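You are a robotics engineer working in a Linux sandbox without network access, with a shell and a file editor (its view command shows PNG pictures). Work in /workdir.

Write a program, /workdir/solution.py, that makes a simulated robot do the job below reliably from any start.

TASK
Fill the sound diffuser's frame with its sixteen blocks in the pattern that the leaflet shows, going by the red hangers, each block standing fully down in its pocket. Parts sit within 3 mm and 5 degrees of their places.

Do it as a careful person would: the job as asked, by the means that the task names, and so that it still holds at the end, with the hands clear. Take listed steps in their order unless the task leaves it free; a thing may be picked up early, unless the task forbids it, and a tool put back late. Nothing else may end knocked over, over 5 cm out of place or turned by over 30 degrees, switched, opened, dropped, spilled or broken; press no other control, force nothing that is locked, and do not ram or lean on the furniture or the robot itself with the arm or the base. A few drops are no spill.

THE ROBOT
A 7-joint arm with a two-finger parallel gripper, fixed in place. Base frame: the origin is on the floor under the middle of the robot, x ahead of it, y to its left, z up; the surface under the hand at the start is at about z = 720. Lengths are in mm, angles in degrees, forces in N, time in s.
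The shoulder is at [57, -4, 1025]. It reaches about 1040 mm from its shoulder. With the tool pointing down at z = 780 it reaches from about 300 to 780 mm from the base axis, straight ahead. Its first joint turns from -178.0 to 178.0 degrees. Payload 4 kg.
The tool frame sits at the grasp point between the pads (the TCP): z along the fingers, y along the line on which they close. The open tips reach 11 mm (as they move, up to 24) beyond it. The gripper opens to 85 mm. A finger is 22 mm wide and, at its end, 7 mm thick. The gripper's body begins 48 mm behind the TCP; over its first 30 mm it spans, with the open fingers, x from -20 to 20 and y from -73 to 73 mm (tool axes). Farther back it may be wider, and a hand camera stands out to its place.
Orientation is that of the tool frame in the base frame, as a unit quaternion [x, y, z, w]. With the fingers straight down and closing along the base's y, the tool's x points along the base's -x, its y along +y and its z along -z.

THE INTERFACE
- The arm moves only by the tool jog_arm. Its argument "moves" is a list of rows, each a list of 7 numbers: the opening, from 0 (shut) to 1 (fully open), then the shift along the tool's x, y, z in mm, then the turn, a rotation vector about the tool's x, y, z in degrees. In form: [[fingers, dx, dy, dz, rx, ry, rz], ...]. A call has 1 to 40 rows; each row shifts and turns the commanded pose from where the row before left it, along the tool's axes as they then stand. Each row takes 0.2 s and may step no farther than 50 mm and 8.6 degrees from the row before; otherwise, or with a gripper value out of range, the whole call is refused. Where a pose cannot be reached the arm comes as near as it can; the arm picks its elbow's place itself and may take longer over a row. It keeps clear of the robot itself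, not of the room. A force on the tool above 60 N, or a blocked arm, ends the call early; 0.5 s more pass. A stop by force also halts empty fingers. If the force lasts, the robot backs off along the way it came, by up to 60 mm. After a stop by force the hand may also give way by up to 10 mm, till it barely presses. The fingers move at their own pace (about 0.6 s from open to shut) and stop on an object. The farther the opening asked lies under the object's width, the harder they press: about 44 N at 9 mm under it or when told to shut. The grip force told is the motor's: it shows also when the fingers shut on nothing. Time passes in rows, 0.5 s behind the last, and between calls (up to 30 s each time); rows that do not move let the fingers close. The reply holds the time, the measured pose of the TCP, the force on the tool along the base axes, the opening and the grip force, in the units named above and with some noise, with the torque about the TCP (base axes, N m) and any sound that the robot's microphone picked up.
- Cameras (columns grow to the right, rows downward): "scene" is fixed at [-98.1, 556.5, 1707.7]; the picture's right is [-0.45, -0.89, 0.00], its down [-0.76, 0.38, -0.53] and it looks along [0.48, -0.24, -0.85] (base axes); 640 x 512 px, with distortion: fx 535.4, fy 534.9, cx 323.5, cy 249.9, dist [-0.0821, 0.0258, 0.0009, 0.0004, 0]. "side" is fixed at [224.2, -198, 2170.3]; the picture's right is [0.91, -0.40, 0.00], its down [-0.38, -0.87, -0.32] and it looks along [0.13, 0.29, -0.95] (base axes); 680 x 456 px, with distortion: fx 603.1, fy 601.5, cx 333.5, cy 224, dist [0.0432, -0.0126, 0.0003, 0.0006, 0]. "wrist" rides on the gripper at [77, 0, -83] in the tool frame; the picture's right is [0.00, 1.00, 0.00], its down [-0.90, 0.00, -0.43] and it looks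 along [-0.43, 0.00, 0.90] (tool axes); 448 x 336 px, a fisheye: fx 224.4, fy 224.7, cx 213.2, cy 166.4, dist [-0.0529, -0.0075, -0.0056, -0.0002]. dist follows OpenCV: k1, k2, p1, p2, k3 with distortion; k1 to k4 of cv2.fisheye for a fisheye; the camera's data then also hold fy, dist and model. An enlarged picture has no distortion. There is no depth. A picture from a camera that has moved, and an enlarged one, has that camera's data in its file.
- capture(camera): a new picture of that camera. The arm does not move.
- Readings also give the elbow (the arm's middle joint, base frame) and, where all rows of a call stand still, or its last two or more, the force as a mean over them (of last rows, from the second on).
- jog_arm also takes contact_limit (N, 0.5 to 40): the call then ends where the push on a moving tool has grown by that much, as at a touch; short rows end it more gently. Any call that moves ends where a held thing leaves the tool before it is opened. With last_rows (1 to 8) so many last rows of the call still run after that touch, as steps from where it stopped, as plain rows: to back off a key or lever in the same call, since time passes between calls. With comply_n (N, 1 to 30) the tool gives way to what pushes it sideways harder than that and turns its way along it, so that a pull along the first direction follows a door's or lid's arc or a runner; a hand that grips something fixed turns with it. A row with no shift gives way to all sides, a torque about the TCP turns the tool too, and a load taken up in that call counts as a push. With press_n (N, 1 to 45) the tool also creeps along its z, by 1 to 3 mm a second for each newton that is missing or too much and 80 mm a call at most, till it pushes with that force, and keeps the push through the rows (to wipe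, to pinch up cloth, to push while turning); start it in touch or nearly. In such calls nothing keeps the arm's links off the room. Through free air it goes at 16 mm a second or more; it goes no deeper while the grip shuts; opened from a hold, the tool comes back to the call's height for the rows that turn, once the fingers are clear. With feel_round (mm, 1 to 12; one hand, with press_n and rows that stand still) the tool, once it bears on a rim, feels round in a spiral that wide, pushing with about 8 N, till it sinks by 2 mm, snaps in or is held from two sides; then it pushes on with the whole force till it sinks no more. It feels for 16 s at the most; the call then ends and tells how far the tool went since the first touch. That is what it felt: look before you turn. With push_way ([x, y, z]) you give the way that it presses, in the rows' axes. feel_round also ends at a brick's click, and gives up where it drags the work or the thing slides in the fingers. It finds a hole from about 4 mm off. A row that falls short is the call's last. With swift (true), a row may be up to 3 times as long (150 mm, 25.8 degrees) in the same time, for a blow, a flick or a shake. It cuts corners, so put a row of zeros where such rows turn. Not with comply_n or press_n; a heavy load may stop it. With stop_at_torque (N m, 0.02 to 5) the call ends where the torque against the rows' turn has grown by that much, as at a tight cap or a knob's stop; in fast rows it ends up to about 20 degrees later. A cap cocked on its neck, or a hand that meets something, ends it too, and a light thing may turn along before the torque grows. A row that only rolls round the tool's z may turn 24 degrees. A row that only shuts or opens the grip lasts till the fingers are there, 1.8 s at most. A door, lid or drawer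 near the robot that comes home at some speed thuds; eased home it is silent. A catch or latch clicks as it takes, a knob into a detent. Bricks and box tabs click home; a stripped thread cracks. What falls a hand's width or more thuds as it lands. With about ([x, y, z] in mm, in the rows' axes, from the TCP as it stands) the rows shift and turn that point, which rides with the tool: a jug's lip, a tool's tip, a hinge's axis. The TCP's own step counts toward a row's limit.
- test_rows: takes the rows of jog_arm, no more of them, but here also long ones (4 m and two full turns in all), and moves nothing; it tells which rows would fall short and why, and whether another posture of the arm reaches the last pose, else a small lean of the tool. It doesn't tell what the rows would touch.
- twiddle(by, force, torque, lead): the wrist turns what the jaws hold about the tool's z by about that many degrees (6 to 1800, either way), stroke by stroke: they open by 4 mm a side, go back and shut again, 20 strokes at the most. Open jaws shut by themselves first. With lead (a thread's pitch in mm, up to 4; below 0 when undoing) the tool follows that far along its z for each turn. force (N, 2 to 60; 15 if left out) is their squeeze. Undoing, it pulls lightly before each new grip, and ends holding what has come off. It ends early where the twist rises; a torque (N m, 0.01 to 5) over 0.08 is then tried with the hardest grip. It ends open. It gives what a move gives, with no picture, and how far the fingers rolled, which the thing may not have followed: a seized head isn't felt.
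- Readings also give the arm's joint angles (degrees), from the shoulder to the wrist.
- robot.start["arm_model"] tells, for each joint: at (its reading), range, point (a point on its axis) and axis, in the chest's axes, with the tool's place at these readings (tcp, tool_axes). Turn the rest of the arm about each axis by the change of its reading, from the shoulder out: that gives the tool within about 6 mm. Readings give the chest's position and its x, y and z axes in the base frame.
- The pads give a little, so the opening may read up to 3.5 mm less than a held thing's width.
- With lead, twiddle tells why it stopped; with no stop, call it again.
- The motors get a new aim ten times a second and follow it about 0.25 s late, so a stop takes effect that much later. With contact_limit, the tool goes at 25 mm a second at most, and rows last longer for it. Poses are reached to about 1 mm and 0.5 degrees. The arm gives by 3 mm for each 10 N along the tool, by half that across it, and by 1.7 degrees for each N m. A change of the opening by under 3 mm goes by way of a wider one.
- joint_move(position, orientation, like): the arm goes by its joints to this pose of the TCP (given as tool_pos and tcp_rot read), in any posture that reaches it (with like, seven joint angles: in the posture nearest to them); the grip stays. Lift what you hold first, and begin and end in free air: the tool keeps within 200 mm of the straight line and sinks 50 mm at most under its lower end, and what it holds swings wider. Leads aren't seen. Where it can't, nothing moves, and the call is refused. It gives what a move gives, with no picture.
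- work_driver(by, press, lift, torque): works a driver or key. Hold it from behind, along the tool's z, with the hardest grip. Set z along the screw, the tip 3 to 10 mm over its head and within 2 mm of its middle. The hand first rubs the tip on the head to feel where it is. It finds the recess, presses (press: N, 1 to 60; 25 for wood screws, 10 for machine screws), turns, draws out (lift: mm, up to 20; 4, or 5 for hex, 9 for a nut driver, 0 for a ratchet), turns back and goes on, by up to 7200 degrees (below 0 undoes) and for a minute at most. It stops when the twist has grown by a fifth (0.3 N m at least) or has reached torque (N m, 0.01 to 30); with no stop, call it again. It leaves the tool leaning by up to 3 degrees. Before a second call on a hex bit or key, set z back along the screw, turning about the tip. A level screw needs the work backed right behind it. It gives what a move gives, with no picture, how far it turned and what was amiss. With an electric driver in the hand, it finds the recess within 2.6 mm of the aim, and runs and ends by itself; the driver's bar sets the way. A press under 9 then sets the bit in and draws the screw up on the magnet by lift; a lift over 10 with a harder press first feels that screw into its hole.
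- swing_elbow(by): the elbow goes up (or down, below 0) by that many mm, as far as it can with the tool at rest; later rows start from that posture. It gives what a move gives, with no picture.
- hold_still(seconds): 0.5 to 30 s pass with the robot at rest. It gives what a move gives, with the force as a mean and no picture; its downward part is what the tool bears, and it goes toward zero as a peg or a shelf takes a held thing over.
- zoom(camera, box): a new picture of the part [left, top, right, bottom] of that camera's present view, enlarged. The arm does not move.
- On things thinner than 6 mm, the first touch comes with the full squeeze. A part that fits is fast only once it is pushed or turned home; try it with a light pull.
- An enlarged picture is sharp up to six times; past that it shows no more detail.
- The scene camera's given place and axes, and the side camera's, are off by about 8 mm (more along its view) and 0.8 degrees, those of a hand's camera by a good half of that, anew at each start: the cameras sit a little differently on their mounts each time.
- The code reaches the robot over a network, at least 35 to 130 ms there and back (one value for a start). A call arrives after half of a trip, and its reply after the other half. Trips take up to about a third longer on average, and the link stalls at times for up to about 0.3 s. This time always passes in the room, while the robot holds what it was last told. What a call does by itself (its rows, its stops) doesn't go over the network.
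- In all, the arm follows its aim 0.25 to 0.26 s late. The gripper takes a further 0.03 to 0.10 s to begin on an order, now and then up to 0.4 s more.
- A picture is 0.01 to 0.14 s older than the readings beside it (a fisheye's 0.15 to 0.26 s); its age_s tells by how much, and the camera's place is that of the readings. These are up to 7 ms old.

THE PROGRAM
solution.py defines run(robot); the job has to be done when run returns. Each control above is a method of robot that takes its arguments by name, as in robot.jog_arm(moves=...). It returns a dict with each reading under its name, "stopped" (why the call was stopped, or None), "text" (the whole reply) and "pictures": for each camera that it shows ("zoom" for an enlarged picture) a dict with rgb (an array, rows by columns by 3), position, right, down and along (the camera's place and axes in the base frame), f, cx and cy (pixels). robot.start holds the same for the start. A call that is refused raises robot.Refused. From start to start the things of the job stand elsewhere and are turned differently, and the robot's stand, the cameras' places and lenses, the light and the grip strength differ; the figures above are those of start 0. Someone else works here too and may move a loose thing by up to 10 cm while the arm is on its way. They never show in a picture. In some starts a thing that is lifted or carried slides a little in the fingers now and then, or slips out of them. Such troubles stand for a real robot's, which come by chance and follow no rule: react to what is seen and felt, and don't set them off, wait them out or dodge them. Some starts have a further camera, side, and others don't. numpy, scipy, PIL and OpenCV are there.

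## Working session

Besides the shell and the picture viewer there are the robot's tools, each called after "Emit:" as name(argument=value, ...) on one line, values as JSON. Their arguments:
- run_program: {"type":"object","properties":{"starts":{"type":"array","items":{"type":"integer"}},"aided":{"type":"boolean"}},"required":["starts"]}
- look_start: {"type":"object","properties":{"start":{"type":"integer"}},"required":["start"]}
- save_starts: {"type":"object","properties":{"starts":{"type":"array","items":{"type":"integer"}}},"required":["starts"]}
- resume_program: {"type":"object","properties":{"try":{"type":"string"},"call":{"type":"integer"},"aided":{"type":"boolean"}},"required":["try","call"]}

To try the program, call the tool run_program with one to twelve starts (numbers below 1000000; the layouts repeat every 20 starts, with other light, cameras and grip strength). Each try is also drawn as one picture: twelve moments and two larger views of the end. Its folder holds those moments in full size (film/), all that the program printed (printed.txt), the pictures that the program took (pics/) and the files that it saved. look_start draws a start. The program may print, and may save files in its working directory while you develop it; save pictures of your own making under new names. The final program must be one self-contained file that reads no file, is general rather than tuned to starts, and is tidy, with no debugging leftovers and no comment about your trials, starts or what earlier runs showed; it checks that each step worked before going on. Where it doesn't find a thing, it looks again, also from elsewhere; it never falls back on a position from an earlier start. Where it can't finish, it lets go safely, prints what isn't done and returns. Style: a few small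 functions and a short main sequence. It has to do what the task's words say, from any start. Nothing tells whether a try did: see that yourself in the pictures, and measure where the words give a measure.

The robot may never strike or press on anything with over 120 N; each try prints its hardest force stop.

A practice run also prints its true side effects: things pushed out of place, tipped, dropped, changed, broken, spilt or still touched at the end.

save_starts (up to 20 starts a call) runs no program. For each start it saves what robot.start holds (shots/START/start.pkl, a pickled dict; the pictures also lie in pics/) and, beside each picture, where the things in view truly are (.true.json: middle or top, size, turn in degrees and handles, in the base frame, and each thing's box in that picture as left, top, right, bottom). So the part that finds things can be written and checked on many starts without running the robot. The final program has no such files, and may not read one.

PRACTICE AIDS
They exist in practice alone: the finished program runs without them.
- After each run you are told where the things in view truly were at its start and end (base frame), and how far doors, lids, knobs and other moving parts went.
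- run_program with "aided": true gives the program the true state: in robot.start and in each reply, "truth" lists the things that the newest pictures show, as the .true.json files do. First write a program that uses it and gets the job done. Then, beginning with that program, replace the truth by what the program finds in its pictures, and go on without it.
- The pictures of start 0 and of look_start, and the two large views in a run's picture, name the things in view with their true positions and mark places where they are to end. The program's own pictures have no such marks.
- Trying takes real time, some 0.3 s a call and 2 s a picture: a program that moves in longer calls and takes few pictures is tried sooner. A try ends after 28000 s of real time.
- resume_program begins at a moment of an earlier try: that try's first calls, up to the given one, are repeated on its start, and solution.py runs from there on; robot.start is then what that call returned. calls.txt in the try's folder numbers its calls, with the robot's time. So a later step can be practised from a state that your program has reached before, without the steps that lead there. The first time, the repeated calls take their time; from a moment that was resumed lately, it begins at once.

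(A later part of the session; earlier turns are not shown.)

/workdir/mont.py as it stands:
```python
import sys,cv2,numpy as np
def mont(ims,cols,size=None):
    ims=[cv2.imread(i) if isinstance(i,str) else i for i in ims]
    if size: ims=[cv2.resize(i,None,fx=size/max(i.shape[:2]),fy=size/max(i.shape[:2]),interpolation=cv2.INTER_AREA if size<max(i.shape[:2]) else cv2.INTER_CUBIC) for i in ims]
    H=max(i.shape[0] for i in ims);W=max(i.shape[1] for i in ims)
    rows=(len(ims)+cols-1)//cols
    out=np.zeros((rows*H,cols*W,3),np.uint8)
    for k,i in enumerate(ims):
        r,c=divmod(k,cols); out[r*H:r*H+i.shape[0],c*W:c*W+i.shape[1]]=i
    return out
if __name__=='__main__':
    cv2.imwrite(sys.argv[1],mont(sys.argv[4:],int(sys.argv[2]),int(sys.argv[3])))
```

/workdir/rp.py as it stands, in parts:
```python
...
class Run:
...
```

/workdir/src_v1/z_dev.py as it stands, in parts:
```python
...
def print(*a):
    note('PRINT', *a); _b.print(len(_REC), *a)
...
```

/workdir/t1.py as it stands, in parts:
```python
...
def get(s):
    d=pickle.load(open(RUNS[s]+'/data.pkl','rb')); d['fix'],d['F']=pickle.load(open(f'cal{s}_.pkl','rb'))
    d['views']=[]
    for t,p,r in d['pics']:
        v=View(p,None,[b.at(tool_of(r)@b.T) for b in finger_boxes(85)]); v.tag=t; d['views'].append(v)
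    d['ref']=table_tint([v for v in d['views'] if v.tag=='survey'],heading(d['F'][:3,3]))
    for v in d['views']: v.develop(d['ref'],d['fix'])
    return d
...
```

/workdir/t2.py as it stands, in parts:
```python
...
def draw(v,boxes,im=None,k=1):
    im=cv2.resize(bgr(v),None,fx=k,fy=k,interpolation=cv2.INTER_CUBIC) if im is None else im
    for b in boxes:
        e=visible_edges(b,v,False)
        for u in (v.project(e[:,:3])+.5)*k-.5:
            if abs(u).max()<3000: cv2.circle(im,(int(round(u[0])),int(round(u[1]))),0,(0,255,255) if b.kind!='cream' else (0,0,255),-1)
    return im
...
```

```bash
cd /workdir && mkdir -p old && cp -r src_v1 old/src && cp t1.py t2.py mont.py old/ && cd old && ln -sf ../runs . && ln -sf ../cal*.pkl . && mkdir -p pics && sed -i 's/v=View(p,None,\[b.at/v=View(p,[b.at/' t1.py && sed -i 's/e=visible_edges(b,v,False)/e=visible_edges(b,v.eye,2.)/' t2.py && (python t2.py 1 13 19 2>&1 | grep -E "^1[0-9] [co]" &) ; cd /workdir; python t2.py 1 13 19 2>&1 | cut -c1-150; sleep 5
```

```text
leaflet [735.  21. 720.] [738.  23. 720.] [0.4  0.5  0.32]
1 frame coarse err [-3.3 -1.6 16.2] fine [ 0.  -0.  16.2] [-0.   -0.   -0.01] mount [-0.2 -0.1 -0.2] [-0.04  0.04  0.02]
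leaflet [734.  25. 720.] [736.  26. 720.] [0.62 0.88 0.55]
ctob botc obct tcbo [736.  26. 720.] [  -0.    -0.  -102.7]
teal [ 450. -370.  795.] 0.93 [ 453. -372.  769.] 1.53
teal [606. 170. 762.] 0.93 [623. 175. 760.] 1.45
teal [ 630. -406.  795.] 0.9 [ 628. -415.  760.] 1.52
teal [450.  50. 751.] 0.86 [430.  46. 740.] 1.46
orange [486. 254. 751.] 0.89 [481. 237. 756.] 1.51
orange [ 318. -514.  738.] 0.87 [ 310. -511.  740.] 1.45
orange [ 462. -538.  778.] 0.79 [ 472. -527.  756.] 1.36
orange [390. 206. 778.] 0.76 None 0.0
orange [402. 206. 865.] 0.73 None 0.0
orange [378. 230. 738.] 0.71 None 0.0
orange [378. 206. 840.] 0.68 None 0.0
orange [366. 218. 795.] 0.64 None 0.0
orange [354. 218. 751.] 0.59 None 0.0
brown [ 486. -442.  762.] 0.92 [ 489. -450.  782.] 1.48
brown [ 618. -490.  795.] 0.89 [ 623. -496.  772.] 1.54
brown [618.  86. 815.] 0.88 [619.  87. 772.] 1.49
brown [654. 278. 815.] 0.88 [660. 289. 772.] 1.51
cream [ 414. -310.  751.] 0.87 [ 413. -308.  735.] 1.48
cream [ 414. -454.  751.] 0.8 [ 421. -454.  744.] 1.51
cream [510. 398. 751.] 0.76 [513. 402. 735.] 1.47
cream [366.  86. 762.] 0.75 None 0.0
cream [402. 110. 865.] 0.73 None 0.0
cream [390.  86. 778.] 0.67 None 0.0
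cream [390. 110. 815.] 0.67 None 0.0
cream [366. 110. 778.] 0.45 None 0.0
cream [ 846. -202.  738.] 0.3 [ 846. -199.  744.] 0.52
14 c1.8/0/1 t1.7/0/-1 o2.4/0/0 b2.3/0/0 b2.1/0/0 o2.2/0/0 t2.2/0/-1 c1.9/0/0 o112.8/0/23 b1.3/0/0 c334.9/-18/0 t1.0/0/0 t0.4/0/0 c1.2/0/0 b0.6/0/-1 [ 
leaflet [718. 117. 720.] [724. 116. 720.] [0.47 0.72 0.51]
13 frame coarse err [-8.4  9.4 16.5] fine [ 0.  -0.  16.5] [ 0.   -0.    0.01] mount [ 0.   0.5 -0.4] [ 0.03  0.01 -0.01]
leaflet [721. 113. 720.] [727. 111. 720.] [0.54 0.83 0.82]
ctob botc obct tcbo [727. 111. 720.] [ -0.   -0.  -93.6]
teal [ 608. -200.  778.] 0.93 [ 611. -195.  760.] 1.53
teal [548. 328. 751.] 0.92 [557. 336. 769.] 1.51
teal [ 536. -188.  751.] 0.9 [ 541. -178.  760.] 1.47
teal [500. 244. 815.] 0.88 [498. 247. 769.] 1.5
orange [ 536. -380.  762.] 0.89 [ 530. -381.  756.] 1.49
orange [524. 388. 795.] 0.88 [521. 396. 756.] 1.56
orange [392. 328. 778.] 0.86 [391. 327. 751.] 1.44
orange [ 332. -308.  751.] 0.82 [ 330. -311.  748.] 1.5
brown [ 596. -344.  840.] 0.9 [ 598. -350.  782.] 1.5
brown [ 596. -428.  815.] 0.87 [ 598. -426.  782.] 1.47
brown [548. 508. 778.] 0.85 [546. 511. 772.] 1.5
brown [644. 304. 738.] 0.8 [681. 298. 746.] 1.32
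cream [500. 148. 751.] 0.87 [493. 144. 735.] 1.42
cream [ 452. -296.  762.] 0.85 [ 452. -298.  744.] 1.45
cream [368. 388. 762.] 0.83 [366. 398. 735.] 1.43
cream [ 368. -236.  778.] 0.82 [ 355. -233.  750.] 1.23
16 c1.9/0/1 t1.2/0/0 o1.9/0/-1 b2.0/0/0 b1.8/0/0 o1.7/0/0 t1.5/0/0 c14.2/23/-2 o1.2/-2/-1 b2.6/0/0 c1.5/0/0 t1.2/0/0 t1.2/0/0 c1.3/0/2 b1.1/0/0 [ 4.1 
leaflet [681. -85. 720.] [685. -87. 720.] [0.35 0.52 0.44]
19 frame coarse err [-8.5  7.  16.4] fine [-0.  -0.  16.4] [ 0.  0. -0.] mount [-0.2  0.1 -0.3] [-0.02  0.03  0.01]
leaflet [686. -82. 720.] [691. -85. 720.] [0.53 0.79 0.67]
ctob botc obct tcbo [691. -85. 720.] [  0.   0. -84.]
teal [ 608. -398.  795.] 0.91 [ 612. -405.  760.] 1.5
teal [ 440. -386.  762.] 0.91 [ 439. -385.  769.] 1.57
teal [380.  46. 738.] 0.88 [404.  41. 760.] 1.53
teal [572. 202. 815.] 0.87 [570. 213. 769.] 1.55
orange [ 476. -518.  778.] 0.89 [ 472. -527.  756.] 1.54
orange [ 404. -566.  751.] 0.89 [ 406. -580.  752.] 1.51
orange [500. 238. 795.] 0.86 [495. 245. 756.] 1.52
orange [404. 166. 815.] 0.82 None 0.0
orange [416. 154. 865.] 0.77 None 0.0
orange [392. 154. 762.] 0.75 [378. 155. 756.] 1.53
brown [476.  10. 738.] 0.87 [491.  32. 740.] 1.46
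brown [ 524. -662.  762.] 0.83 [ 521. -670.  772.] 1.49
brown [ 692. -434.  738.] 0.8 [ 663. -449.  740.] 1.47
brown [524. 298. 840.] 0.75 [526. 310. 782.] 1.51
cream [ 380. -314.  751.] 0.87 [ 375. -320.  739.] 1.42
cream [ 380. -422.  762.] 0.85 [ 376. -425.  744.] 1.49
cream [284.  34. 751.] 0.76 [279.  36. 735.] 1.49
cream [368. 238. 738.] 0.7 None 0.0
cream [380. 226. 815.] 0.67 None 0.0
cream [392. 238. 778.] 0.63 None 0.0
cream [ 824. -650.  865.] 0.45 None 0.0
cream [404. 226. 865.] 0.43 None 0.0
cream [ 884. -662.  815.] 0.36 None 0.0
15 c1.5/0/1 t1.9/0/0 o1.7/-2/0 b2.4/0/0 b1.7/0/0 o2.1/0/0 t2.0/0/0 c1.7/-3/0 o1.2/0/1 b1.1/0/0 c1.0/0/0 t1.0/0/-1 t0.6/0/-1 c225.0/0/-32 b0.6/0/0 [ 4.
14 c1.8/0/1 t1.8/0/-1 o2.4/0/0 b2.3/0/1 b2.1/0/0 o2.2/0/0 t2.1/0/-1 c1.9/0/0 o112.7/0/23 b1.4/0/0 c334.9/-18/0 t1.0/0/0 t0.5/0/0 c1.2/0/0 b0.6/0/-1 [ 4.   2.7  2.9 14.3]
16 c2.0/0/0 t1.2/0/0 o2.0/0/-1 b2.0/0/0 b1.9/0/0 o1.6/0/-1 t1.5/0/0 c2.9/14/-3 o1.3/-2/-1 b2.4/0/0 c1.5/0/0 t1.3/0/0 t1.3/0/0 c1.3/0/2 b1.1/0/0 [ 3.2  2.6  1.6 18.6]
14 c1.5/0/1 t1.9/0/0 o1.7/-2/0 b2.4/0/0 b1.7/0/0 o2.2/0/0 t1.9/0/0 c1.8/-3/0 o147.7/0/3 b1.2/0/0 c1.0/0/0 t1.0/0/-1 t0.6/0/-1 c224.9/0/-32 b0.7/0/0 [ 4.5  2.   1.6 12.1]
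```

Emit:
run_program(starts=[21,22,23,24,25,26,30,31,33,34,38,39], aided=true)

```text
start 21: the program ran to its end; ended at 1221 s after 539 calls; force stops 0; side effects: none; picture: runs/008_start21/film.png
truly, at the start (base frame, mm): diffuser frame middle [418.0, -130.0, 736.0], turned -69.0 degrees; low diffuser block middle [420.0, -453.0, 744.0], turned -16.0 degrees; medium diffuser block middle [452.0, -371.0, 769.0], turned -102.0 degrees; short diffuser block middle [308.0, -510.0, 740.0], turned -82.0 degrees; tall diffuser block middle [621.0, -495.0, 772.0], turned -82.0 degrees; tall diffuser block middle [487.0, -449.0, 781.0], turned -40.0 degrees; short diffuser block middle [470.0, -526.0, 756.0], turned -94.0 degrees; medium diffuser block middle [626.0, -414.0, 760.0], turned -90.0 degrees; low diffuser block middle [412.0, -306.0, 735.0], turned -10.0 degrees; short diffuser block middle [369.0, 220.0, 756.0], turned -24.0 degrees; tall diffuser block middle [618.0, 87.0, 772.0], turned 89.0 degrees; low diffuser block middle [372.0, 98.0, 740.0], turned 90.0 degrees; medium diffuser block middle [429.0, 46.0, 740.0], turned -111.0 degrees; medium diffuser block middle [623.0, 175.0, 760.0], turned 113.0 degrees; low diffuser block middle [513.0, 403.0, 735.0], turned 90.0 degrees; tall diffuser block middle [660.0, 289.0, 772.0], turned 130.0 degrees
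truly, at the end (base frame, mm): diffuser frame middle [418.0, -130.0, 736.0], turned -69.0 degrees; low diffuser block middle [358.0, -129.0, 755.0], turned 111.0 degrees; medium diffuser block middle [432.0, -197.0, 780.0], turned 21.0 degrees; short diffuser block middle [384.0, -72.0, 767.0], turned -69.0 degrees; tall diffuser block middle [374.0, -171.0, 792.0], turned 111.0 degrees; tall diffuser block middle [425.0, -55.0, 792.0], turned 21.0 degrees; short diffuser block middle [390.0, -214.0, 767.0], turned -69.0 degrees; medium diffuser block middle [457.0, -139.0, 780.0], turned 21.0 degrees; low diffuser block middle [467.0, -39.0, 755.0], turned 111.0 degrees; short diffuser block middle [500.0, -123.0, 767.0], turned -69.0 degrees; tall diffuser block middle [516.0, -165.0, 792.0], turned 111.0 degrees; low diffuser block middle [474.0, -181.0, 755.0], turned 111.0 degrees; medium diffuser block middle [341.0, -87.0, 780.0], turned 111.0 degrees; medium diffuser block middle [484.0, -81.0, 780.0], turned -159.0 degrees; low diffuser block middle [416.0, -155.0, 755.0], turned 111.0 degrees; tall diffuser block middle [400.0, -113.0, 792.0], turned 111.0 degrees
118 Looking again, because a block has slipped out of the fingers.
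244 Looking again, because a block has slipped out of the fingers.
539 Done: all sixteen blocks stand in their pockets as the leaflet shows.
real 1366 cpu 115 robot 1220.5

start 22: the program ran to its end; ended at 1037 s after 478 calls; force stops 0; side effects: none; picture: runs/008_start22/film.png
truly, at the start (base frame, mm): diffuser frame middle [417.0, 368.0, 736.0], turned 139.0 degrees; low diffuser block middle [571.0, 93.0, 744.0], turned -90.0 degrees; medium diffuser block middle [574.0, 211.0, 769.0], turned 50.0 degrees; short diffuser block middle [740.0, 3.0, 747.0], turned 105.0 degrees; tall diffuser block middle [774.0, 129.0, 781.0], turned -153.0 degrees; tall diffuser block middle [767.0, 284.0, 740.0], turned 50.0 degrees; short diffuser block middle [680.0, 139.0, 756.0], turned 93.0 degrees; medium diffuser block middle [585.0, 330.0, 740.0], turned -53.0 degrees; low diffuser block middle [490.0, 140.0, 740.0], turned 54.0 degrees; short diffuser block middle [133.0, 539.0, 756.0], turned 79.0 degrees; tall diffuser block middle [298.0, 654.0, 781.0], turned 46.0 degrees; low diffuser block middle [241.0, 522.0, 741.0], turned 153.0 degrees; medium diffuser block middle [328.0, 541.0, 760.0], turned 163.0 degrees; medium diffuser block middle [285.0, 734.0, 760.0], turned 135.0 degrees; low diffuser block middle [105.0, 688.0, 744.0], turned 136.0 degrees; tall diffuser block middle [217.0, 805.0, 772.0], turned -87.0 degrees
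truly, at the end (base frame, mm): diffuser frame middle [417.0, 368.0, 736.0], turned 139.0 degrees; low diffuser block middle [344.0, 387.0, 755.0], turned -41.0 degrees; medium diffuser block middle [506.0, 367.0, 780.0], turned 50.0 degrees; short diffuser block middle [349.0, 323.0, 767.0], turned 139.0 degrees; tall diffuser block middle [442.0, 362.0, 792.0], turned 139.0 degrees; tall diffuser block middle [446.0, 299.0, 792.0], turned -41.0 degrees; short diffuser block middle [476.0, 333.0, 767.0], turned 139.0 degrees; medium diffuser block middle [378.0, 357.0, 780.0], turned -41.0 degrees; low diffuser block middle [470.0, 396.0, 755.0], turned 139.0 degrees; short diffuser block middle [402.0, 455.0, 767.0], turned 50.0 degrees; tall diffuser block middle [436.0, 426.0, 792.0], turned 50.0 degrees; low diffuser block middle [408.0, 391.0, 755.0], turned 140.0 degrees; medium diffuser block middle [373.0, 421.0, 780.0], turned 140.0 degrees; medium diffuser block middle [383.0, 294.0, 780.0], turned 49.0 degrees; low diffuser block middle [417.0, 265.0, 755.0], turned 139.0 degrees; tall diffuser block middle [315.0, 353.0, 792.0], turned -41.0 degrees
478 Done: all sixteen blocks stand in their pockets as the leaflet shows.
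real 1136 cpu 75 robot 1037.3

start 23: the program ran to its end; ended at 231 s after 123 calls; force stops 0; side effects: none; picture: runs/008_start23/film.png
truly, at the start (base frame, mm): diffuser frame middle [450.0, -40.0, 736.0], turned 49.0 degrees; low diffuser block middle [432.0, -380.0, 744.0], turned 97.0 degrees; medium diffuser block middle [547.0, -278.0, 769.0], turned 22.0 degrees; short diffuser block middle [440.0, -451.0, 756.0], turned 60.0 degrees; tall diffuser block middle [685.0, -439.0, 772.0], turned 163.0 degrees; tall diffuser block middle [679.0, -353.0, 772.0], turned 169.0 degrees; short diffuser block middle [563.0, -418.0, 756.0], turned -169.0 degrees; medium diffuser block middle [634.0, -191.0, 740.0], turned -6.0 degrees; low diffuser block middle [350.0, -315.0, 735.0], turned 87.0 degrees; short diffuser block middle [490.0, 315.0, 756.0], turned 139.0 degrees; tall diffuser block middle [590.0, 151.0, 772.0], turned -149.0 degrees; low diffuser block middle [395.0, 211.0, 740.0], turned 81.0 degrees; medium diffuser block middle [503.0, 159.0, 740.0], turned 164.0 degrees; medium diffuser block middle [581.0, 300.0, 769.0], turned -6.0 degrees; low diffuser block middle [460.0, 416.0, 744.0], turned 143.0 degrees; tall diffuser block middle [745.0, 378.0, 772.0], turned 37.0 degrees
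truly, at the end (base frame, mm): diffuser frame middle [450.0, -40.0, 736.0], turned 49.0 degrees; low diffuser block middle [432.0, -380.0, 744.0], turned 97.0 degrees; medium diffuser block middle [547.0, -278.0, 769.0], turned 22.0 degrees; short diffuser block middle [440.0, -451.0, 756.0], turned 60.0 degrees; tall diffuser block middle [685.0, -439.0, 772.0], turned 163.0 degrees; tall diffuser block middle [679.0, -353.0, 772.0], turned 169.0 degrees; short diffuser block middle [563.0, -418.0, 756.0], turned -169.0 degrees; medium diffuser block middle [634.0, -191.0, 740.0], turned -6.0 degrees; low diffuser block middle [350.0, -315.0, 735.0], turned 87.0 degrees; short diffuser block middle [490.0, 315.0, 756.0], turned 139.0 degrees; tall diffuser block middle [590.0, 151.0, 772.0], turned -149.0 degrees; low diffuser block middle [395.0, 211.0, 740.0], turned 81.0 degrees; medium diffuser block middle [503.0, 159.0, 740.0], turned 164.0 degrees; medium diffuser block middle [581.0, 300.0, 769.0], turned -6.0 degrees; low diffuser block middle [460.0, 416.0, 744.0], turned 143.0 degrees; tall diffuser block middle [745.0, 378.0, 772.0], turned 37.0 degrees
22 Looking again, because the arm stopped on its way: it fell short.
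42 Looking again, because the arm stopped on its way: it fell short.
62 Looking again, because the arm stopped on its way: it fell short.
82 Looking again, because the arm stopped on its way: it fell short.
102 Looking again, because the arm stopped on its way: it fell short.
122 Looking again, because the arm stopped on its way: it fell short.
123 Not done: the things on the table could not be made out.
real 232 cpu 3 robot 231.1

start 24: the program ran to its end; ended at 1506 s after 628 calls; force stops 0; side effects: none; picture: runs/008_start24/film.png
truly, at the start (base frame, mm): diffuser frame middle [406.0, -187.0, 736.0], turned 171.0 degrees; low diffuser block middle [278.0, -525.0, 735.0], turned -16.0 degrees; medium diffuser block middle [477.0, -457.0, 769.0], turned 62.0 degrees; short diffuser block middle [308.0, -595.0, 747.0], turned -136.0 degrees; tall diffuser block middle [573.0, -671.0, 772.0], turned -75.0 degrees; tall diffuser block middle [564.0, -502.0, 781.0], turned -171.0 degrees; short diffuser block middle [470.0, -527.0, 756.0], turned -65.0 degrees; medium diffuser block middle [455.0, -349.0, 740.0], turned 50.0 degrees; low diffuser block middle [394.0, -484.0, 744.0], turned 174.0 degrees; short diffuser block middle [370.0, 176.0, 756.0], turned -175.0 degrees; tall diffuser block middle [632.0, 8.0, 740.0], turned 39.0 degrees; low diffuser block middle [428.0, -1.0, 735.0], turned -38.0 degrees; medium diffuser block middle [470.0, 94.0, 769.0], turned -88.0 degrees; medium diffuser block middle [638.0, 186.0, 740.0], turned 52.0 degrees; low diffuser block middle [394.0, 246.0, 744.0], turned -91.0 degrees; tall diffuser block middle [682.0, 301.0, 772.0], turned -85.0 degrees
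truly, at the end (base frame, mm): diffuser frame middle [406.0, -187.0, 736.0], turned 171.0 degrees; low diffuser block middle [437.0, -135.0, 755.0], turned 81.0 degrees; medium diffuser block middle [417.0, -268.0, 780.0], turned 81.0 degrees; short diffuser block middle [372.0, -261.0, 767.0], turned -99.0 degrees; tall diffuser block middle [328.0, -254.0, 792.0], turned 81.0 degrees; tall diffuser block middle [393.0, -127.0, 792.0], turned -9.0 degrees; short diffuser block middle [349.0, -121.0, 767.0], turned -9.0 degrees; medium diffuser block middle [379.0, -217.0, 780.0], turned -99.0 degrees; low diffuser block middle [386.0, -172.0, 755.0], turned 171.0 degrees; short diffuser block middle [475.0, -185.0, 767.0], turned 171.0 degrees; tall diffuser block middle [430.0, -179.0, 792.0], turned -9.0 degrees; low diffuser block middle [461.0, -275.0, 755.0], turned -99.0 degrees; medium diffuser block middle [482.0, -141.0, 780.0], turned -99.0 degrees; medium diffuser block middle [341.0, -165.0, 780.0], turned -9.0 degrees; low diffuser block middle [334.0, -210.0, 755.0], turned -99.0 degrees; tall diffuser block middle [468.0, -230.0, 792.0], turned -99.0 degrees
44 Looking again, because the fingers did not close on the block's sides.
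310 Looking again, because a block has slipped out of the fingers.
522 Looking again, because a block has slipped out of the fingers.
628 Done: all sixteen blocks stand in their pockets as the leaflet shows.
real 1647 cpu 144 robot 1505.4

start 25: the program ran to its end; ended at 1034 s after 494 calls; force stops 0; side effects: none; picture: runs/008_start25/film.png
truly, at the start (base frame, mm): diffuser frame middle [520.0, -85.0, 736.0], turned -76.0 degrees; low diffuser block middle [470.0, -454.0, 744.0], turned -106.0 degrees; medium diffuser block middle [570.0, -324.0, 769.0], turned -90.0 degrees; short diffuser block middle [575.0, -611.0, 747.0], turned -27.0 degrees; tall diffuser block middle [766.0, -513.0, 772.0], turned 177.0 degrees; tall diffuser block middle [646.0, -426.0, 781.0], turned 167.0 degrees; short diffuser block middle [570.0, -476.0, 756.0], turned -94.0 degrees; medium diffuser block middle [764.0, -367.0, 760.0], turned -74.0 degrees; low diffuser block middle [501.0, -284.0, 742.0], turned 62.0 degrees; short diffuser block middle [421.0, 227.0, 747.0], turned -122.0 degrees; tall diffuser block middle [714.0, 239.0, 772.0], turned -72.0 degrees; low diffuser block middle [497.0, 151.0, 741.0], turned -23.0 degrees; medium diffuser block middle [560.0, 228.0, 769.0], turned 95.0 degrees; medium diffuser block middle [628.0, 279.0, 769.0], turned 77.0 degrees; low diffuser block middle [424.0, 404.0, 735.0], turned 157.0 degrees; tall diffuser block middle [619.0, 443.0, 772.0], turned 63.0 degrees
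truly, at the end (base frame, mm): diffuser frame middle [520.0, -85.0, 736.0], turned -76.0 degrees; low diffuser block middle [460.0, -77.0, 755.0], turned -76.0 degrees; medium diffuser block middle [557.0, -98.0, 780.0], turned -76.0 degrees; short diffuser block middle [481.0, -164.0, 767.0], turned -166.0 degrees; tall diffuser block middle [471.0, -120.0, 792.0], turned 104.0 degrees; tall diffuser block middle [503.0, -66.0, 792.0], turned 104.0 degrees; short diffuser block middle [492.0, -22.0, 767.0], turned -76.0 degrees; medium diffuser block middle [448.0, -33.0, 780.0], turned -166.0 degrees; low diffuser block middle [569.0, -142.0, 755.0], turned 104.0 degrees; short diffuser block middle [602.0, -87.0, 767.0], turned -166.0 degrees; tall diffuser block middle [613.0, -130.0, 792.0], turned -76.0 degrees; low diffuser block middle [579.0, 0.0, 755.0], turned 14.0 degrees; medium diffuser block middle [590.0, -43.0, 780.0], turned 104.0 degrees; medium diffuser block middle [526.0, -152.0, 780.0], turned 104.0 degrees; low diffuser block middle [514.0, -109.0, 755.0], turned 104.0 degrees; tall diffuser block middle [536.0, -11.0, 792.0], turned -76.0 degrees
494 Done: all sixteen blocks stand in their pockets as the leaflet shows.
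real 1157 cpu 69 robot 1034.1

start 26: the program ran to its end; ended at 1151 s after 525 calls; force stops 0; side effects: none; picture: runs/008_start26/film.png
truly, at the start (base frame, mm): diffuser frame middle [441.0, -132.0, 736.0], turned -154.0 degrees; low diffuser block middle [417.0, -494.0, 744.0], turned -176.0 degrees; medium diffuser block middle [514.0, -459.0, 769.0], turned -82.0 degrees; short diffuser block middle [340.0, -444.0, 747.0], turned -6.0 degrees; tall diffuser block middle [666.0, -547.0, 772.0], turned 41.0 degrees; tall diffuser block middle [595.0, -481.0, 781.0], turned 83.0 degrees; short diffuser block middle [580.0, -569.0, 756.0], turned -53.0 degrees; medium diffuser block middle [582.0, -345.0, 740.0], turned 39.0 degrees; low diffuser block middle [424.0, -342.0, 735.0], turned 85.0 degrees; short diffuser block middle [444.0, 170.0, 756.0], turned -92.0 degrees; tall diffuser block middle [612.0, 69.0, 781.0], turned -135.0 degrees; low diffuser block middle [415.0, 79.0, 744.0], turned 129.0 degrees; medium diffuser block middle [520.0, 94.0, 769.0], turned -88.0 degrees; medium diffuser block middle [714.0, 209.0, 760.0], turned -6.0 degrees; low diffuser block middle [444.0, 246.0, 744.0], turned -91.0 degrees; tall diffuser block middle [524.0, 345.0, 772.0], turned -92.0 degrees
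truly, at the end (base frame, mm): diffuser frame middle [441.0, -132.0, 736.0], turned -154.0 degrees; low diffuser block middle [416.0, -132.0, 755.0], turned 116.0 degrees; medium diffuser block middle [477.0, -51.0, 780.0], turned -64.0 degrees; short diffuser block middle [476.0, -152.0, 767.0], turned 26.0 degrees; tall diffuser block middle [396.0, -91.0, 792.0], turned -154.0 degrees; tall diffuser block middle [517.0, -132.0, 792.0], turned -63.0 degrees; short diffuser block middle [356.0, -112.0, 767.0], turned -154.0 degrees; medium diffuser block middle [375.0, -152.0, 780.0], turned -63.0 degrees; low diffuser block middle [436.0, -72.0, 755.0], turned 116.0 degrees; short diffuser block middle [456.0, -213.0, 767.0], turned -154.0 degrees; tall diffuser block middle [416.0, -233.0, 792.0], turned 116.0 degrees; low diffuser block middle [536.0, -172.0, 755.0], turned 27.0 degrees; medium diffuser block middle [496.0, -193.0, 780.0], turned -154.0 degrees; medium diffuser block middle [436.0, -173.0, 780.0], turned -64.0 degrees; low diffuser block middle [396.0, -192.0, 755.0], turned 117.0 degrees; tall diffuser block middle [456.0, -111.0, 792.0], turned -64.0 degrees
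251 Looking again, because a block has slipped out of the fingers.
438 Looking again, because the block cannot be set down as planned.
525 Done: all sixteen blocks stand in their pockets as the leaflet shows.
real 1302 cpu 94 robot 1151.4

start 30: the program ran to its end; ended at 1005 s after 451 calls; force stops 0; side effects: none; picture: runs/008_start30/film.png
truly, at the start (base frame, mm): diffuser frame middle [448.0, -102.0, 736.0], turned 21.0 degrees; low diffuser block middle [434.0, -496.0, 744.0], turned -94.0 degrees; medium diffuser block middle [503.0, -454.0, 769.0], turned 0.0 degrees; short diffuser block middle [411.0, -558.0, 756.0], turned 48.0 degrees; tall diffuser block middle [537.0, -585.0, 781.0], turned -68.0 degrees; tall diffuser block middle [586.0, -493.0, 781.0], turned -87.0 degrees; short diffuser block middle [520.0, -513.0, 756.0], turned 109.0 degrees; medium diffuser block middle [622.0, -345.0, 760.0], turned -8.0 degrees; low diffuser block middle [438.0, -289.0, 735.0], turned 159.0 degrees; short diffuser block middle [486.0, 126.0, 756.0], turned 71.0 degrees; tall diffuser block middle [667.0, 71.0, 772.0], turned 34.0 degrees; low diffuser block middle [414.0, 110.0, 744.0], turned 74.0 degrees; medium diffuser block middle [551.0, 72.0, 769.0], turned -90.0 degrees; medium diffuser block middle [709.0, 166.0, 760.0], turned -51.0 degrees; low diffuser block middle [475.0, 366.0, 735.0], turned -131.0 degrees; tall diffuser block middle [774.0, 245.0, 772.0], turned 175.0 degrees
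truly, at the end (base frame, mm): diffuser frame middle [448.0, -102.0, 736.0], turned 21.0 degrees; low diffuser block middle [356.0, -53.0, 755.0], turned 22.0 degrees; medium diffuser block middle [515.0, -88.0, 780.0], turned 21.0 degrees; short diffuser block middle [415.0, -78.0, 767.0], turned 111.0 degrees; tall diffuser block middle [431.0, -120.0, 792.0], turned -69.0 degrees; tall diffuser block middle [482.0, -4.0, 792.0], turned -159.0 degrees; short diffuser block middle [389.0, -136.0, 767.0], turned -159.0 degrees; medium diffuser block middle [405.0, -179.0, 780.0], turned -69.0 degrees; low diffuser block middle [473.0, -104.0, 755.0], turned -159.0 degrees; short diffuser block middle [531.0, -130.0, 767.0], turned 112.0 degrees; tall diffuser block middle [489.0, -146.0, 792.0], turned 21.0 degrees; low diffuser block middle [498.0, -46.0, 755.0], turned 111.0 degrees; medium diffuser block middle [457.0, -62.0, 780.0], turned -69.0 degrees; medium diffuser block middle [398.0, -36.0, 780.0], turned -69.0 degrees; low diffuser block middle [447.0, -162.0, 755.0], turned -158.0 degrees; tall diffuser block middle [373.0, -94.0, 792.0], turned 111.0 degrees
451 Done: all sixteen blocks stand in their pockets as the leaflet shows.
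real 1151 cpu 84 robot 1004.4

start 31: the program ran to its end; ended at 232 s after 123 calls; force stops 0; side effects: none; picture: runs/008_start31/film.png
truly, at the start (base frame, mm): diffuser frame middle [511.0, -71.0, 736.0], turned 82.0 degrees; low diffuser block middle [369.0, -418.0, 735.0], turned -95.0 degrees; medium diffuser block middle [525.0, -284.0, 760.0], turned 123.0 degrees; short diffuser block middle [421.0, -490.0, 756.0], turned -55.0 degrees; tall diffuser block middle [596.0, -526.0, 781.0], turned -91.0 degrees; tall diffuser block middle [584.0, -459.0, 781.0], turned 157.0 degrees; short diffuser block middle [492.0, -501.0, 756.0], turned 50.0 degrees; medium diffuser block middle [641.0, -297.0, 760.0], turned 55.0 degrees; low diffuser block middle [347.0, -216.0, 735.0], turned 3.0 degrees; short diffuser block middle [458.0, 221.0, 756.0], turned -100.0 degrees; tall diffuser block middle [667.0, 92.0, 772.0], turned -167.0 degrees; low diffuser block middle [470.0, 120.0, 744.0], turned -66.0 degrees; medium diffuser block middle [536.0, 129.0, 769.0], turned -168.0 degrees; medium diffuser block middle [670.0, 179.0, 760.0], turned -8.0 degrees; low diffuser block middle [457.0, 325.0, 744.0], turned 129.0 degrees; tall diffuser block middle [625.0, 263.0, 781.0], turned -11.0 degrees
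truly, at the end (base frame, mm): diffuser frame middle [511.0, -71.0, 736.0], turned 82.0 degrees; low diffuser block middle [369.0, -418.0, 735.0], turned -95.0 degrees; medium diffuser block middle [525.0, -284.0, 760.0], turned 123.0 degrees; short diffuser block middle [421.0, -490.0, 756.0], turned -55.0 degrees; tall diffuser block middle [596.0, -526.0, 781.0], turned -91.0 degrees; tall diffuser block middle [584.0, -459.0, 781.0], turned 157.0 degrees; short diffuser block middle [492.0, -501.0, 756.0], turned 50.0 degrees; medium diffuser block middle [641.0, -297.0, 760.0], turned 55.0 degrees; low diffuser block middle [347.0, -216.0, 735.0], turned 3.0 degrees; short diffuser block middle [458.0, 221.0, 756.0], turned -100.0 degrees; tall diffuser block middle [667.0, 92.0, 772.0], turned -167.0 degrees; low diffuser block middle [470.0, 120.0, 744.0], turned -66.0 degrees; medium diffuser block middle [536.0, 129.0, 769.0], turned -168.0 degrees; medium diffuser block middle [670.0, 179.0, 760.0], turned -8.0 degrees; low diffuser block middle [457.0, 325.0, 744.0], turned 129.0 degrees; tall diffuser block middle [625.0, 263.0, 781.0], turned -11.0 degrees
22 Looking again, because the arm stopped on its way: it fell short.
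42 Looking again, because the arm stopped on its way: it fell short.
62 Looking again, because the arm stopped on its way: it fell short.
82 Looking again, because the arm stopped on its way: it fell short.
102 Looking again, because the arm stopped on its way: it fell short.
122 Looking again, because the arm stopped on its way: it fell short.
123 Not done: the things on the table could not be made out.
real 249 cpu 3 robot 232.1

start 33: the program ran to its end; ended at 223 s after 123 calls; force stops 0; side effects: none; picture: runs/008_start33/film.png
truly, at the start (base frame, mm): diffuser frame middle [497.0, -6.0, 736.0], turned 90.0 degrees; low diffuser block middle [450.0, -298.0, 744.0], turned 78.0 degrees; medium diffuser block middle [540.0, -178.0, 760.0], turned 81.0 degrees; short diffuser block middle [328.0, -311.0, 747.0], turned -158.0 degrees; tall diffuser block middle [596.0, -426.0, 781.0], turned -91.0 degrees; tall diffuser block middle [596.0, -350.0, 781.0], turned -88.0 degrees; short diffuser block middle [528.0, -381.0, 756.0], turned 110.0 degrees; medium diffuser block middle [610.0, -195.0, 760.0], turned -112.0 degrees; low diffuser block middle [351.0, -233.0, 735.0], turned -101.0 degrees; short diffuser block middle [390.0, 327.0, 752.0], turned 108.0 degrees; tall diffuser block middle [679.0, 298.0, 748.0], turned -69.0 degrees; low diffuser block middle [492.0, 144.0, 735.0], turned -162.0 degrees; medium diffuser block middle [497.0, 247.0, 769.0], turned -142.0 degrees; medium diffuser block middle [556.0, 336.0, 769.0], turned -101.0 degrees; low diffuser block middle [365.0, 399.0, 735.0], turned 12.0 degrees; tall diffuser block middle [545.0, 511.0, 772.0], turned 52.0 degrees
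truly, at the end (base frame, mm): diffuser frame middle [497.0, -6.0, 736.0], turned 90.0 degrees; low diffuser block middle [450.0, -298.0, 744.0], turned 78.0 degrees; medium diffuser block middle [540.0, -178.0, 760.0], turned 81.0 degrees; short diffuser block middle [328.0, -311.0, 747.0], turned -158.0 degrees; tall diffuser block middle [596.0, -426.0, 781.0], turned -91.0 degrees; tall diffuser block middle [596.0, -350.0, 781.0], turned -88.0 degrees; short diffuser block middle [528.0, -381.0, 756.0], turned 110.0 degrees; medium diffuser block middle [610.0, -195.0, 760.0], turned -112.0 degrees; low diffuser block middle [351.0, -233.0, 735.0], turned -101.0 degrees; short diffuser block middle [390.0, 327.0, 752.0], turned 108.0 degrees; tall diffuser block middle [679.0, 298.0, 748.0], turned -69.0 degrees; low diffuser block middle [492.0, 144.0, 735.0], turned -162.0 degrees; medium diffuser block middle [497.0, 247.0, 769.0], turned -142.0 degrees; medium diffuser block middle [556.0, 336.0, 769.0], turned -101.0 degrees; low diffuser block middle [365.0, 399.0, 735.0], turned 12.0 degrees; tall diffuser block middle [545.0, 511.0, 772.0], turned 52.0 degrees
22 Looking again, because the arm stopped on its way: it fell short.
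42 Looking again, because the arm stopped on its way: it fell short.
62 Looking again, because the arm stopped on its way: it fell short.
82 Looking again, because the arm stopped on its way: it fell short.
102 Looking again, because the arm stopped on its way: it fell short.
122 Looking again, because the arm stopped on its way: it fell short.
123 Not done: the things on the table could not be made out.
real 245 cpu 3 robot 223.1

start 34: the program ran to its end; ended at 1105 s after 479 calls; force stops 0; side effects: none; picture: runs/008_start34/film.png
truly, at the start (base frame, mm): diffuser frame middle [478.0, 288.0, 736.0], turned 141.0 degrees; low diffuser block middle [652.0, 42.0, 744.0], turned -128.0 degrees; medium diffuser block middle [679.0, 117.0, 769.0], turned -147.0 degrees; short diffuser block middle [602.0, -25.0, 747.0], turned -23.0 degrees; tall diffuser block middle [910.0, 26.0, 740.0], turned 56.0 degrees; tall diffuser block middle [849.0, 213.0, 740.0], turned 57.0 degrees; short diffuser block middle [787.0, 29.0, 756.0], turned -162.0 degrees; medium diffuser block middle [703.0, 255.0, 760.0], turned 150.0 degrees; low diffuser block middle [582.0, 84.0, 744.0], turned 0.0 degrees; short diffuser block middle [212.0, 477.0, 756.0], turned -53.0 degrees; tall diffuser block middle [393.0, 561.0, 781.0], turned 12.0 degrees; low diffuser block middle [155.0, 401.0, 735.0], turned -125.0 degrees; medium diffuser block middle [378.0, 452.0, 740.0], turned -123.0 degrees; medium diffuser block middle [289.0, 573.0, 769.0], turned 100.0 degrees; low diffuser block middle [75.0, 513.0, 735.0], turned 57.0 degrees; tall diffuser block middle [202.0, 702.0, 772.0], turned 36.0 degrees
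truly, at the end (base frame, mm): diffuser frame middle [478.0, 288.0, 736.0], turned 141.0 degrees; low diffuser block middle [480.0, 185.0, 755.0], turned -129.0 degrees; medium diffuser block middle [433.0, 341.0, 780.0], turned -129.0 degrees; short diffuser block middle [537.0, 255.0, 767.0], turned 51.0 degrees; tall diffuser block middle [375.0, 271.0, 792.0], turned 50.0 degrees; tall diffuser block middle [509.0, 220.0, 792.0], turned -39.0 degrees; short diffuser block middle [410.0, 243.0, 767.0], turned -39.0 degrees; medium diffuser block middle [439.0, 277.0, 780.0], turned 141.0 degrees; low diffuser block middle [404.0, 305.0, 755.0], turned 51.0 degrees; short diffuser block middle [461.0, 375.0, 767.0], turned -39.0 degrees; tall diffuser block middle [496.0, 346.0, 792.0], turned -39.0 degrees; low diffuser block middle [531.0, 318.0, 755.0], turned -130.0 degrees; medium diffuser block middle [445.0, 214.0, 780.0], turned -39.0 degrees; medium diffuser block middle [566.0, 290.0, 780.0], turned 140.0 degrees; low diffuser block middle [468.0, 312.0, 755.0], turned 51.0 degrees; tall diffuser block middle [502.0, 284.0, 792.0], turned 141.0 degrees
381 Looking again, because a block has slipped out of the fingers.
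479 Done: all sixteen blocks stand in their pockets as the leaflet shows.
real 1217 cpu 93 robot 1104.4

start 38: the program ran to its end; ended at 1190 s after 534 calls; force stops 0; side effects: none; picture: runs/008_start38/film.png
truly, at the start (base frame, mm): diffuser frame middle [506.0, 35.0, 736.0], turned 29.0 degrees; low diffuser block middle [473.0, -310.0, 744.0], turned -125.0 degrees; medium diffuser block middle [485.0, -155.0, 760.0], turned -16.0 degrees; short diffuser block middle [363.0, -378.0, 740.0], turned -12.0 degrees; tall diffuser block middle [593.0, -487.0, 740.0], turned -38.0 degrees; tall diffuser block middle [621.0, -342.0, 781.0], turned 83.0 degrees; short diffuser block middle [549.0, -392.0, 756.0], turned -107.0 degrees; medium diffuser block middle [762.0, -201.0, 760.0], turned -39.0 degrees; low diffuser block middle [407.0, -181.0, 740.0], turned -151.0 degrees; short diffuser block middle [512.0, 391.0, 756.0], turned 180.0 degrees; tall diffuser block middle [679.0, 236.0, 772.0], turned 111.0 degrees; low diffuser block middle [384.0, 220.0, 735.0], turned -23.0 degrees; medium diffuser block middle [536.0, 295.0, 769.0], turned -168.0 degrees; medium diffuser block middle [604.0, 321.0, 769.0], turned -136.0 degrees; low diffuser block middle [444.0, 446.0, 744.0], turned -91.0 degrees; tall diffuser block middle [608.0, 510.0, 772.0], turned -45.0 degrees
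truly, at the end (base frame, mm): diffuser frame middle [506.0, 35.0, 736.0], turned 29.0 degrees; low diffuser block middle [531.0, 37.0, 755.0], turned -61.0 degrees; medium diffuser block middle [571.0, 59.0, 780.0], turned 29.0 degrees; short diffuser block middle [453.0, -7.0, 767.0], turned 119.0 degrees; tall diffuser block middle [493.0, 15.0, 792.0], turned -61.0 degrees; tall diffuser block middle [527.0, 137.0, 792.0], turned 119.0 degrees; short diffuser block middle [488.0, 115.0, 767.0], turned -61.0 degrees; medium diffuser block middle [475.0, -47.0, 780.0], turned -60.0 degrees; low diffuser block middle [409.0, 70.0, 755.0], turned 119.0 degrees; short diffuser block middle [593.0, 20.0, 767.0], turned -151.0 degrees; tall diffuser block middle [554.0, -2.0, 792.0], turned 119.0 degrees; low diffuser block middle [549.0, 98.0, 755.0], turned -61.0 degrees; medium diffuser block middle [509.0, 76.0, 780.0], turned -151.0 degrees; medium diffuser block middle [449.0, 93.0, 780.0], turned -151.0 degrees; low diffuser block middle [514.0, -25.0, 755.0], turned -151.0 degrees; tall diffuser block middle [432.0, 31.0, 792.0], turned 29.0 degrees
426 Looking again, because the arm stopped on its way: it fell short.
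534 Done: all sixteen blocks stand in their pockets as the leaflet shows.
real 1290 cpu 77 robot 1189.7

start 39: the program ran to its end; ended at 1283 s after 577 calls; force stops 0; side effects: none; picture: runs/008_start39/film.png
truly, at the start (base frame, mm): diffuser frame middle [390.0, -119.0, 736.0], turned -98.0 degrees; low diffuser block middle [375.0, -424.0, 744.0], turned -52.0 degrees; medium diffuser block middle [438.0, -384.0, 769.0], turned -173.0 degrees; short diffuser block middle [405.0, -579.0, 752.0], turned 78.0 degrees; tall diffuser block middle [519.0, -669.0, 772.0], turned -117.0 degrees; tall diffuser block middle [662.0, -448.0, 740.0], turned 138.0 degrees; short diffuser block middle [470.0, -526.0, 756.0], turned -94.0 degrees; medium diffuser block middle [610.0, -404.0, 760.0], turned 15.0 degrees; low diffuser block middle [374.0, -319.0, 739.0], turned -166.0 degrees; short diffuser block middle [377.0, 156.0, 756.0], turned 173.0 degrees; tall diffuser block middle [491.0, 33.0, 740.0], turned -152.0 degrees; low diffuser block middle [278.0, 37.0, 735.0], turned 17.0 degrees; medium diffuser block middle [403.0, 42.0, 760.0], turned 83.0 degrees; medium diffuser block middle [570.0, 214.0, 769.0], turned -155.0 degrees; low diffuser block middle [376.0, 239.0, 744.0], turned -131.0 degrees; tall diffuser block middle [526.0, 310.0, 781.0], turned -99.0 degrees
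truly, at the end (base frame, mm): diffuser frame middle [390.0, -119.0, 736.0], turned -98.0 degrees; low diffuser block middle [376.0, -139.0, 755.0], turned 83.0 degrees; medium diffuser block middle [421.0, -145.0, 780.0], turned -98.0 degrees; short diffuser block middle [325.0, -178.0, 767.0], turned -7.0 degrees; tall diffuser block middle [382.0, -95.0, 792.0], turned 172.0 degrees; tall diffuser block middle [331.0, -133.0, 792.0], turned -7.0 degrees; short diffuser block middle [427.0, -101.0, 767.0], turned -7.0 degrees; medium diffuser block middle [343.0, -44.0, 780.0], turned 82.0 degrees; low diffuser block middle [477.0, -62.0, 755.0], turned -97.0 degrees; short diffuser block middle [465.0, -152.0, 767.0], turned 172.0 degrees; tall diffuser block middle [432.0, -56.0, 792.0], turned -98.0 degrees; low diffuser block middle [337.0, -89.0, 755.0], turned -7.0 degrees; medium diffuser block middle [471.0, -106.0, 780.0], turned 82.0 degrees; medium diffuser block middle [370.0, -184.0, 780.0], turned 172.0 degrees; low diffuser block middle [415.0, -190.0, 755.0], turned 172.0 degrees; tall diffuser block middle [459.0, -196.0, 792.0], turned -97.0 degrees
416 Looking again, because a block has slipped out of the fingers.
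577 Done: all sixteen blocks stand in their pockets as the leaflet shows.
real 1435 cpu 101 robot 1282.4
```

```bash
cd /workdir && cat > t24.py <<'E'
from rp import *
for d,a,b in (('008_start23',0,24),('008_start31',19,22),('008_start33',19,22),('008_start38',423,427)):
    R=Run(d); print(d)
    for i in range(a,b):
        n,kw,r=R.rec[i]
        if isinstance(r,str): print(i,n,r); continue
        if 'tool_pos' in r: print(i,n,len(kw.get('moves',[])),r['tool_pos'],r['joint angles'],r['stopped'],[l for l in r['text'].splitlines() if 'short' in l or 'reach' in l])
E
python t24.py | cut -c1-330
```

```text
008_start23
1 jog_arm 3 [480.0, 79.3, 1059.9] [-34.1, 41.1, -87.3, 83.0, 41.2, 93.4, 130.7] None []
2 joint_move 0 [377.6, -274.5, 1060.1] [-48.3, 2.1, -7.6, 105.4, 0.5, 52.5, -0.4] None []
3 jog_arm 13 [229.2, -248.8, 1059.3] [-65.6, -11.5, -7.0, 115.9, -2.8, 60.4, 3.9] None []
5 jog_arm 11 [309.8, -166.7, 1059.6] [-66.9, -12.5, -25.2, 115.4, -8.2, 61.1, 10.9] None []
7 jog_arm 11 [353.7, -61.5, 1059.9] [-72.6, -16.8, -43.2, 114.7, -17.4, 64.1, 23.1] None []
9 jog_arm 11 [355.2, 52.7, 1060.8] [-81.7, -31.4, -51.1, 114.9, -35.4, 76.2, 48.5] None []
11 jog_arm 11 [314.5, 159.0, 1060.1] [-69.2, -38.3, -50.1, 114.8, -40.9, 83.6, 57.6] None []
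13 jog_arm 11 [235.9, 242.6, 1059.4] [-54.2, -44.0, -47.7, 115.1, -45.0, 90.4, 65.0] None []
15 jog_arm 18 [488.9, 374.9, 1059.5] [-99.2, -49.7, -84.3, 78.8, -65.0, 87.3, 44.3] None []
17 jog_arm 18 [615.2, 130.8, 1059.7] [-127.2, -49.7, -84.6, 78.3, -64.5, 87.2, 43.6] None []
19 jog_arm 18 [611.2, -145.8, 1059.6] [-155.1, -49.1, -85.4, 78.6, -64.0, 86.5, 43.9] None []
21 jog_arm 18 [506.9, -333.6, 1059.9] [-175.5, -46.2, -87.6, 80.6, -60.3, 83.8, 43.5] None ['out of reach, approached as far as the arm can: row 13 (row 13: joint 1 at its end (1 is at the shoulder); short by 16.0 mm and 1.0 degrees)']
22 jog_arm 4 [507.0, -333.4, 1059.8] [-175.4, -46.3, -87.5, 80.7, -60.3, 83.8, 43.5] None []
23 jog_arm 17 [265.3, -241.8, 1059.4] [-152.1, -36.6, -54.2, 113.2, -41.5, 81.5, 55.0] None []
008_start31
19 jog_arm 18 [575.2, -243.0, 1057.8] [-165.7, -47.5, -88.2, 78.4, -61.6, 84.7, 42.7] None []
21 jog_arm 18 [501.3, -332.8, 1061.6] [-175.4, -47.0, -85.7, 80.8, -61.0, 85.5, 44.1] None ['out of reach, approached as far as the arm can: row 9 (row 9: joint 1 at its end (1 is at the shoulder); short by 23.0 mm and 2.0 degrees)']
008_start33
19 jog_arm 18 [611.6, -147.5, 1061.4] [-155.1, -48.1, -86.6, 78.6, -62.9, 85.2, 43.0] None []
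21 jog_arm 18 [506.9, -334.1, 1062.5] [-175.6, -47.3, -85.5, 80.7, -62.3, 85.4, 44.7] None ['out of reach, approached as far as the arm can: row 13 (row 13: joint 1 at its end (1 is at the shoulder); short by 17.0 mm and 2.0 degrees)']
008_start38
423 jog_arm 7 [493.3, 14.8, 908.3] [-5.6, 25.8, -10.7, 101.2, 6.3, 53.2, 21.4] None []
425 jog_arm 26 [594.5, 498.2, 896.0] [38.0, 55.7, -12.4, 47.8, 10.7, 62.3, -2.3] None []
426 jog_arm 4 [594.6, 498.1, 896.0] [38.0, 55.7, -12.4, 47.8, 10.7, 62.3, -2.3] None []
```

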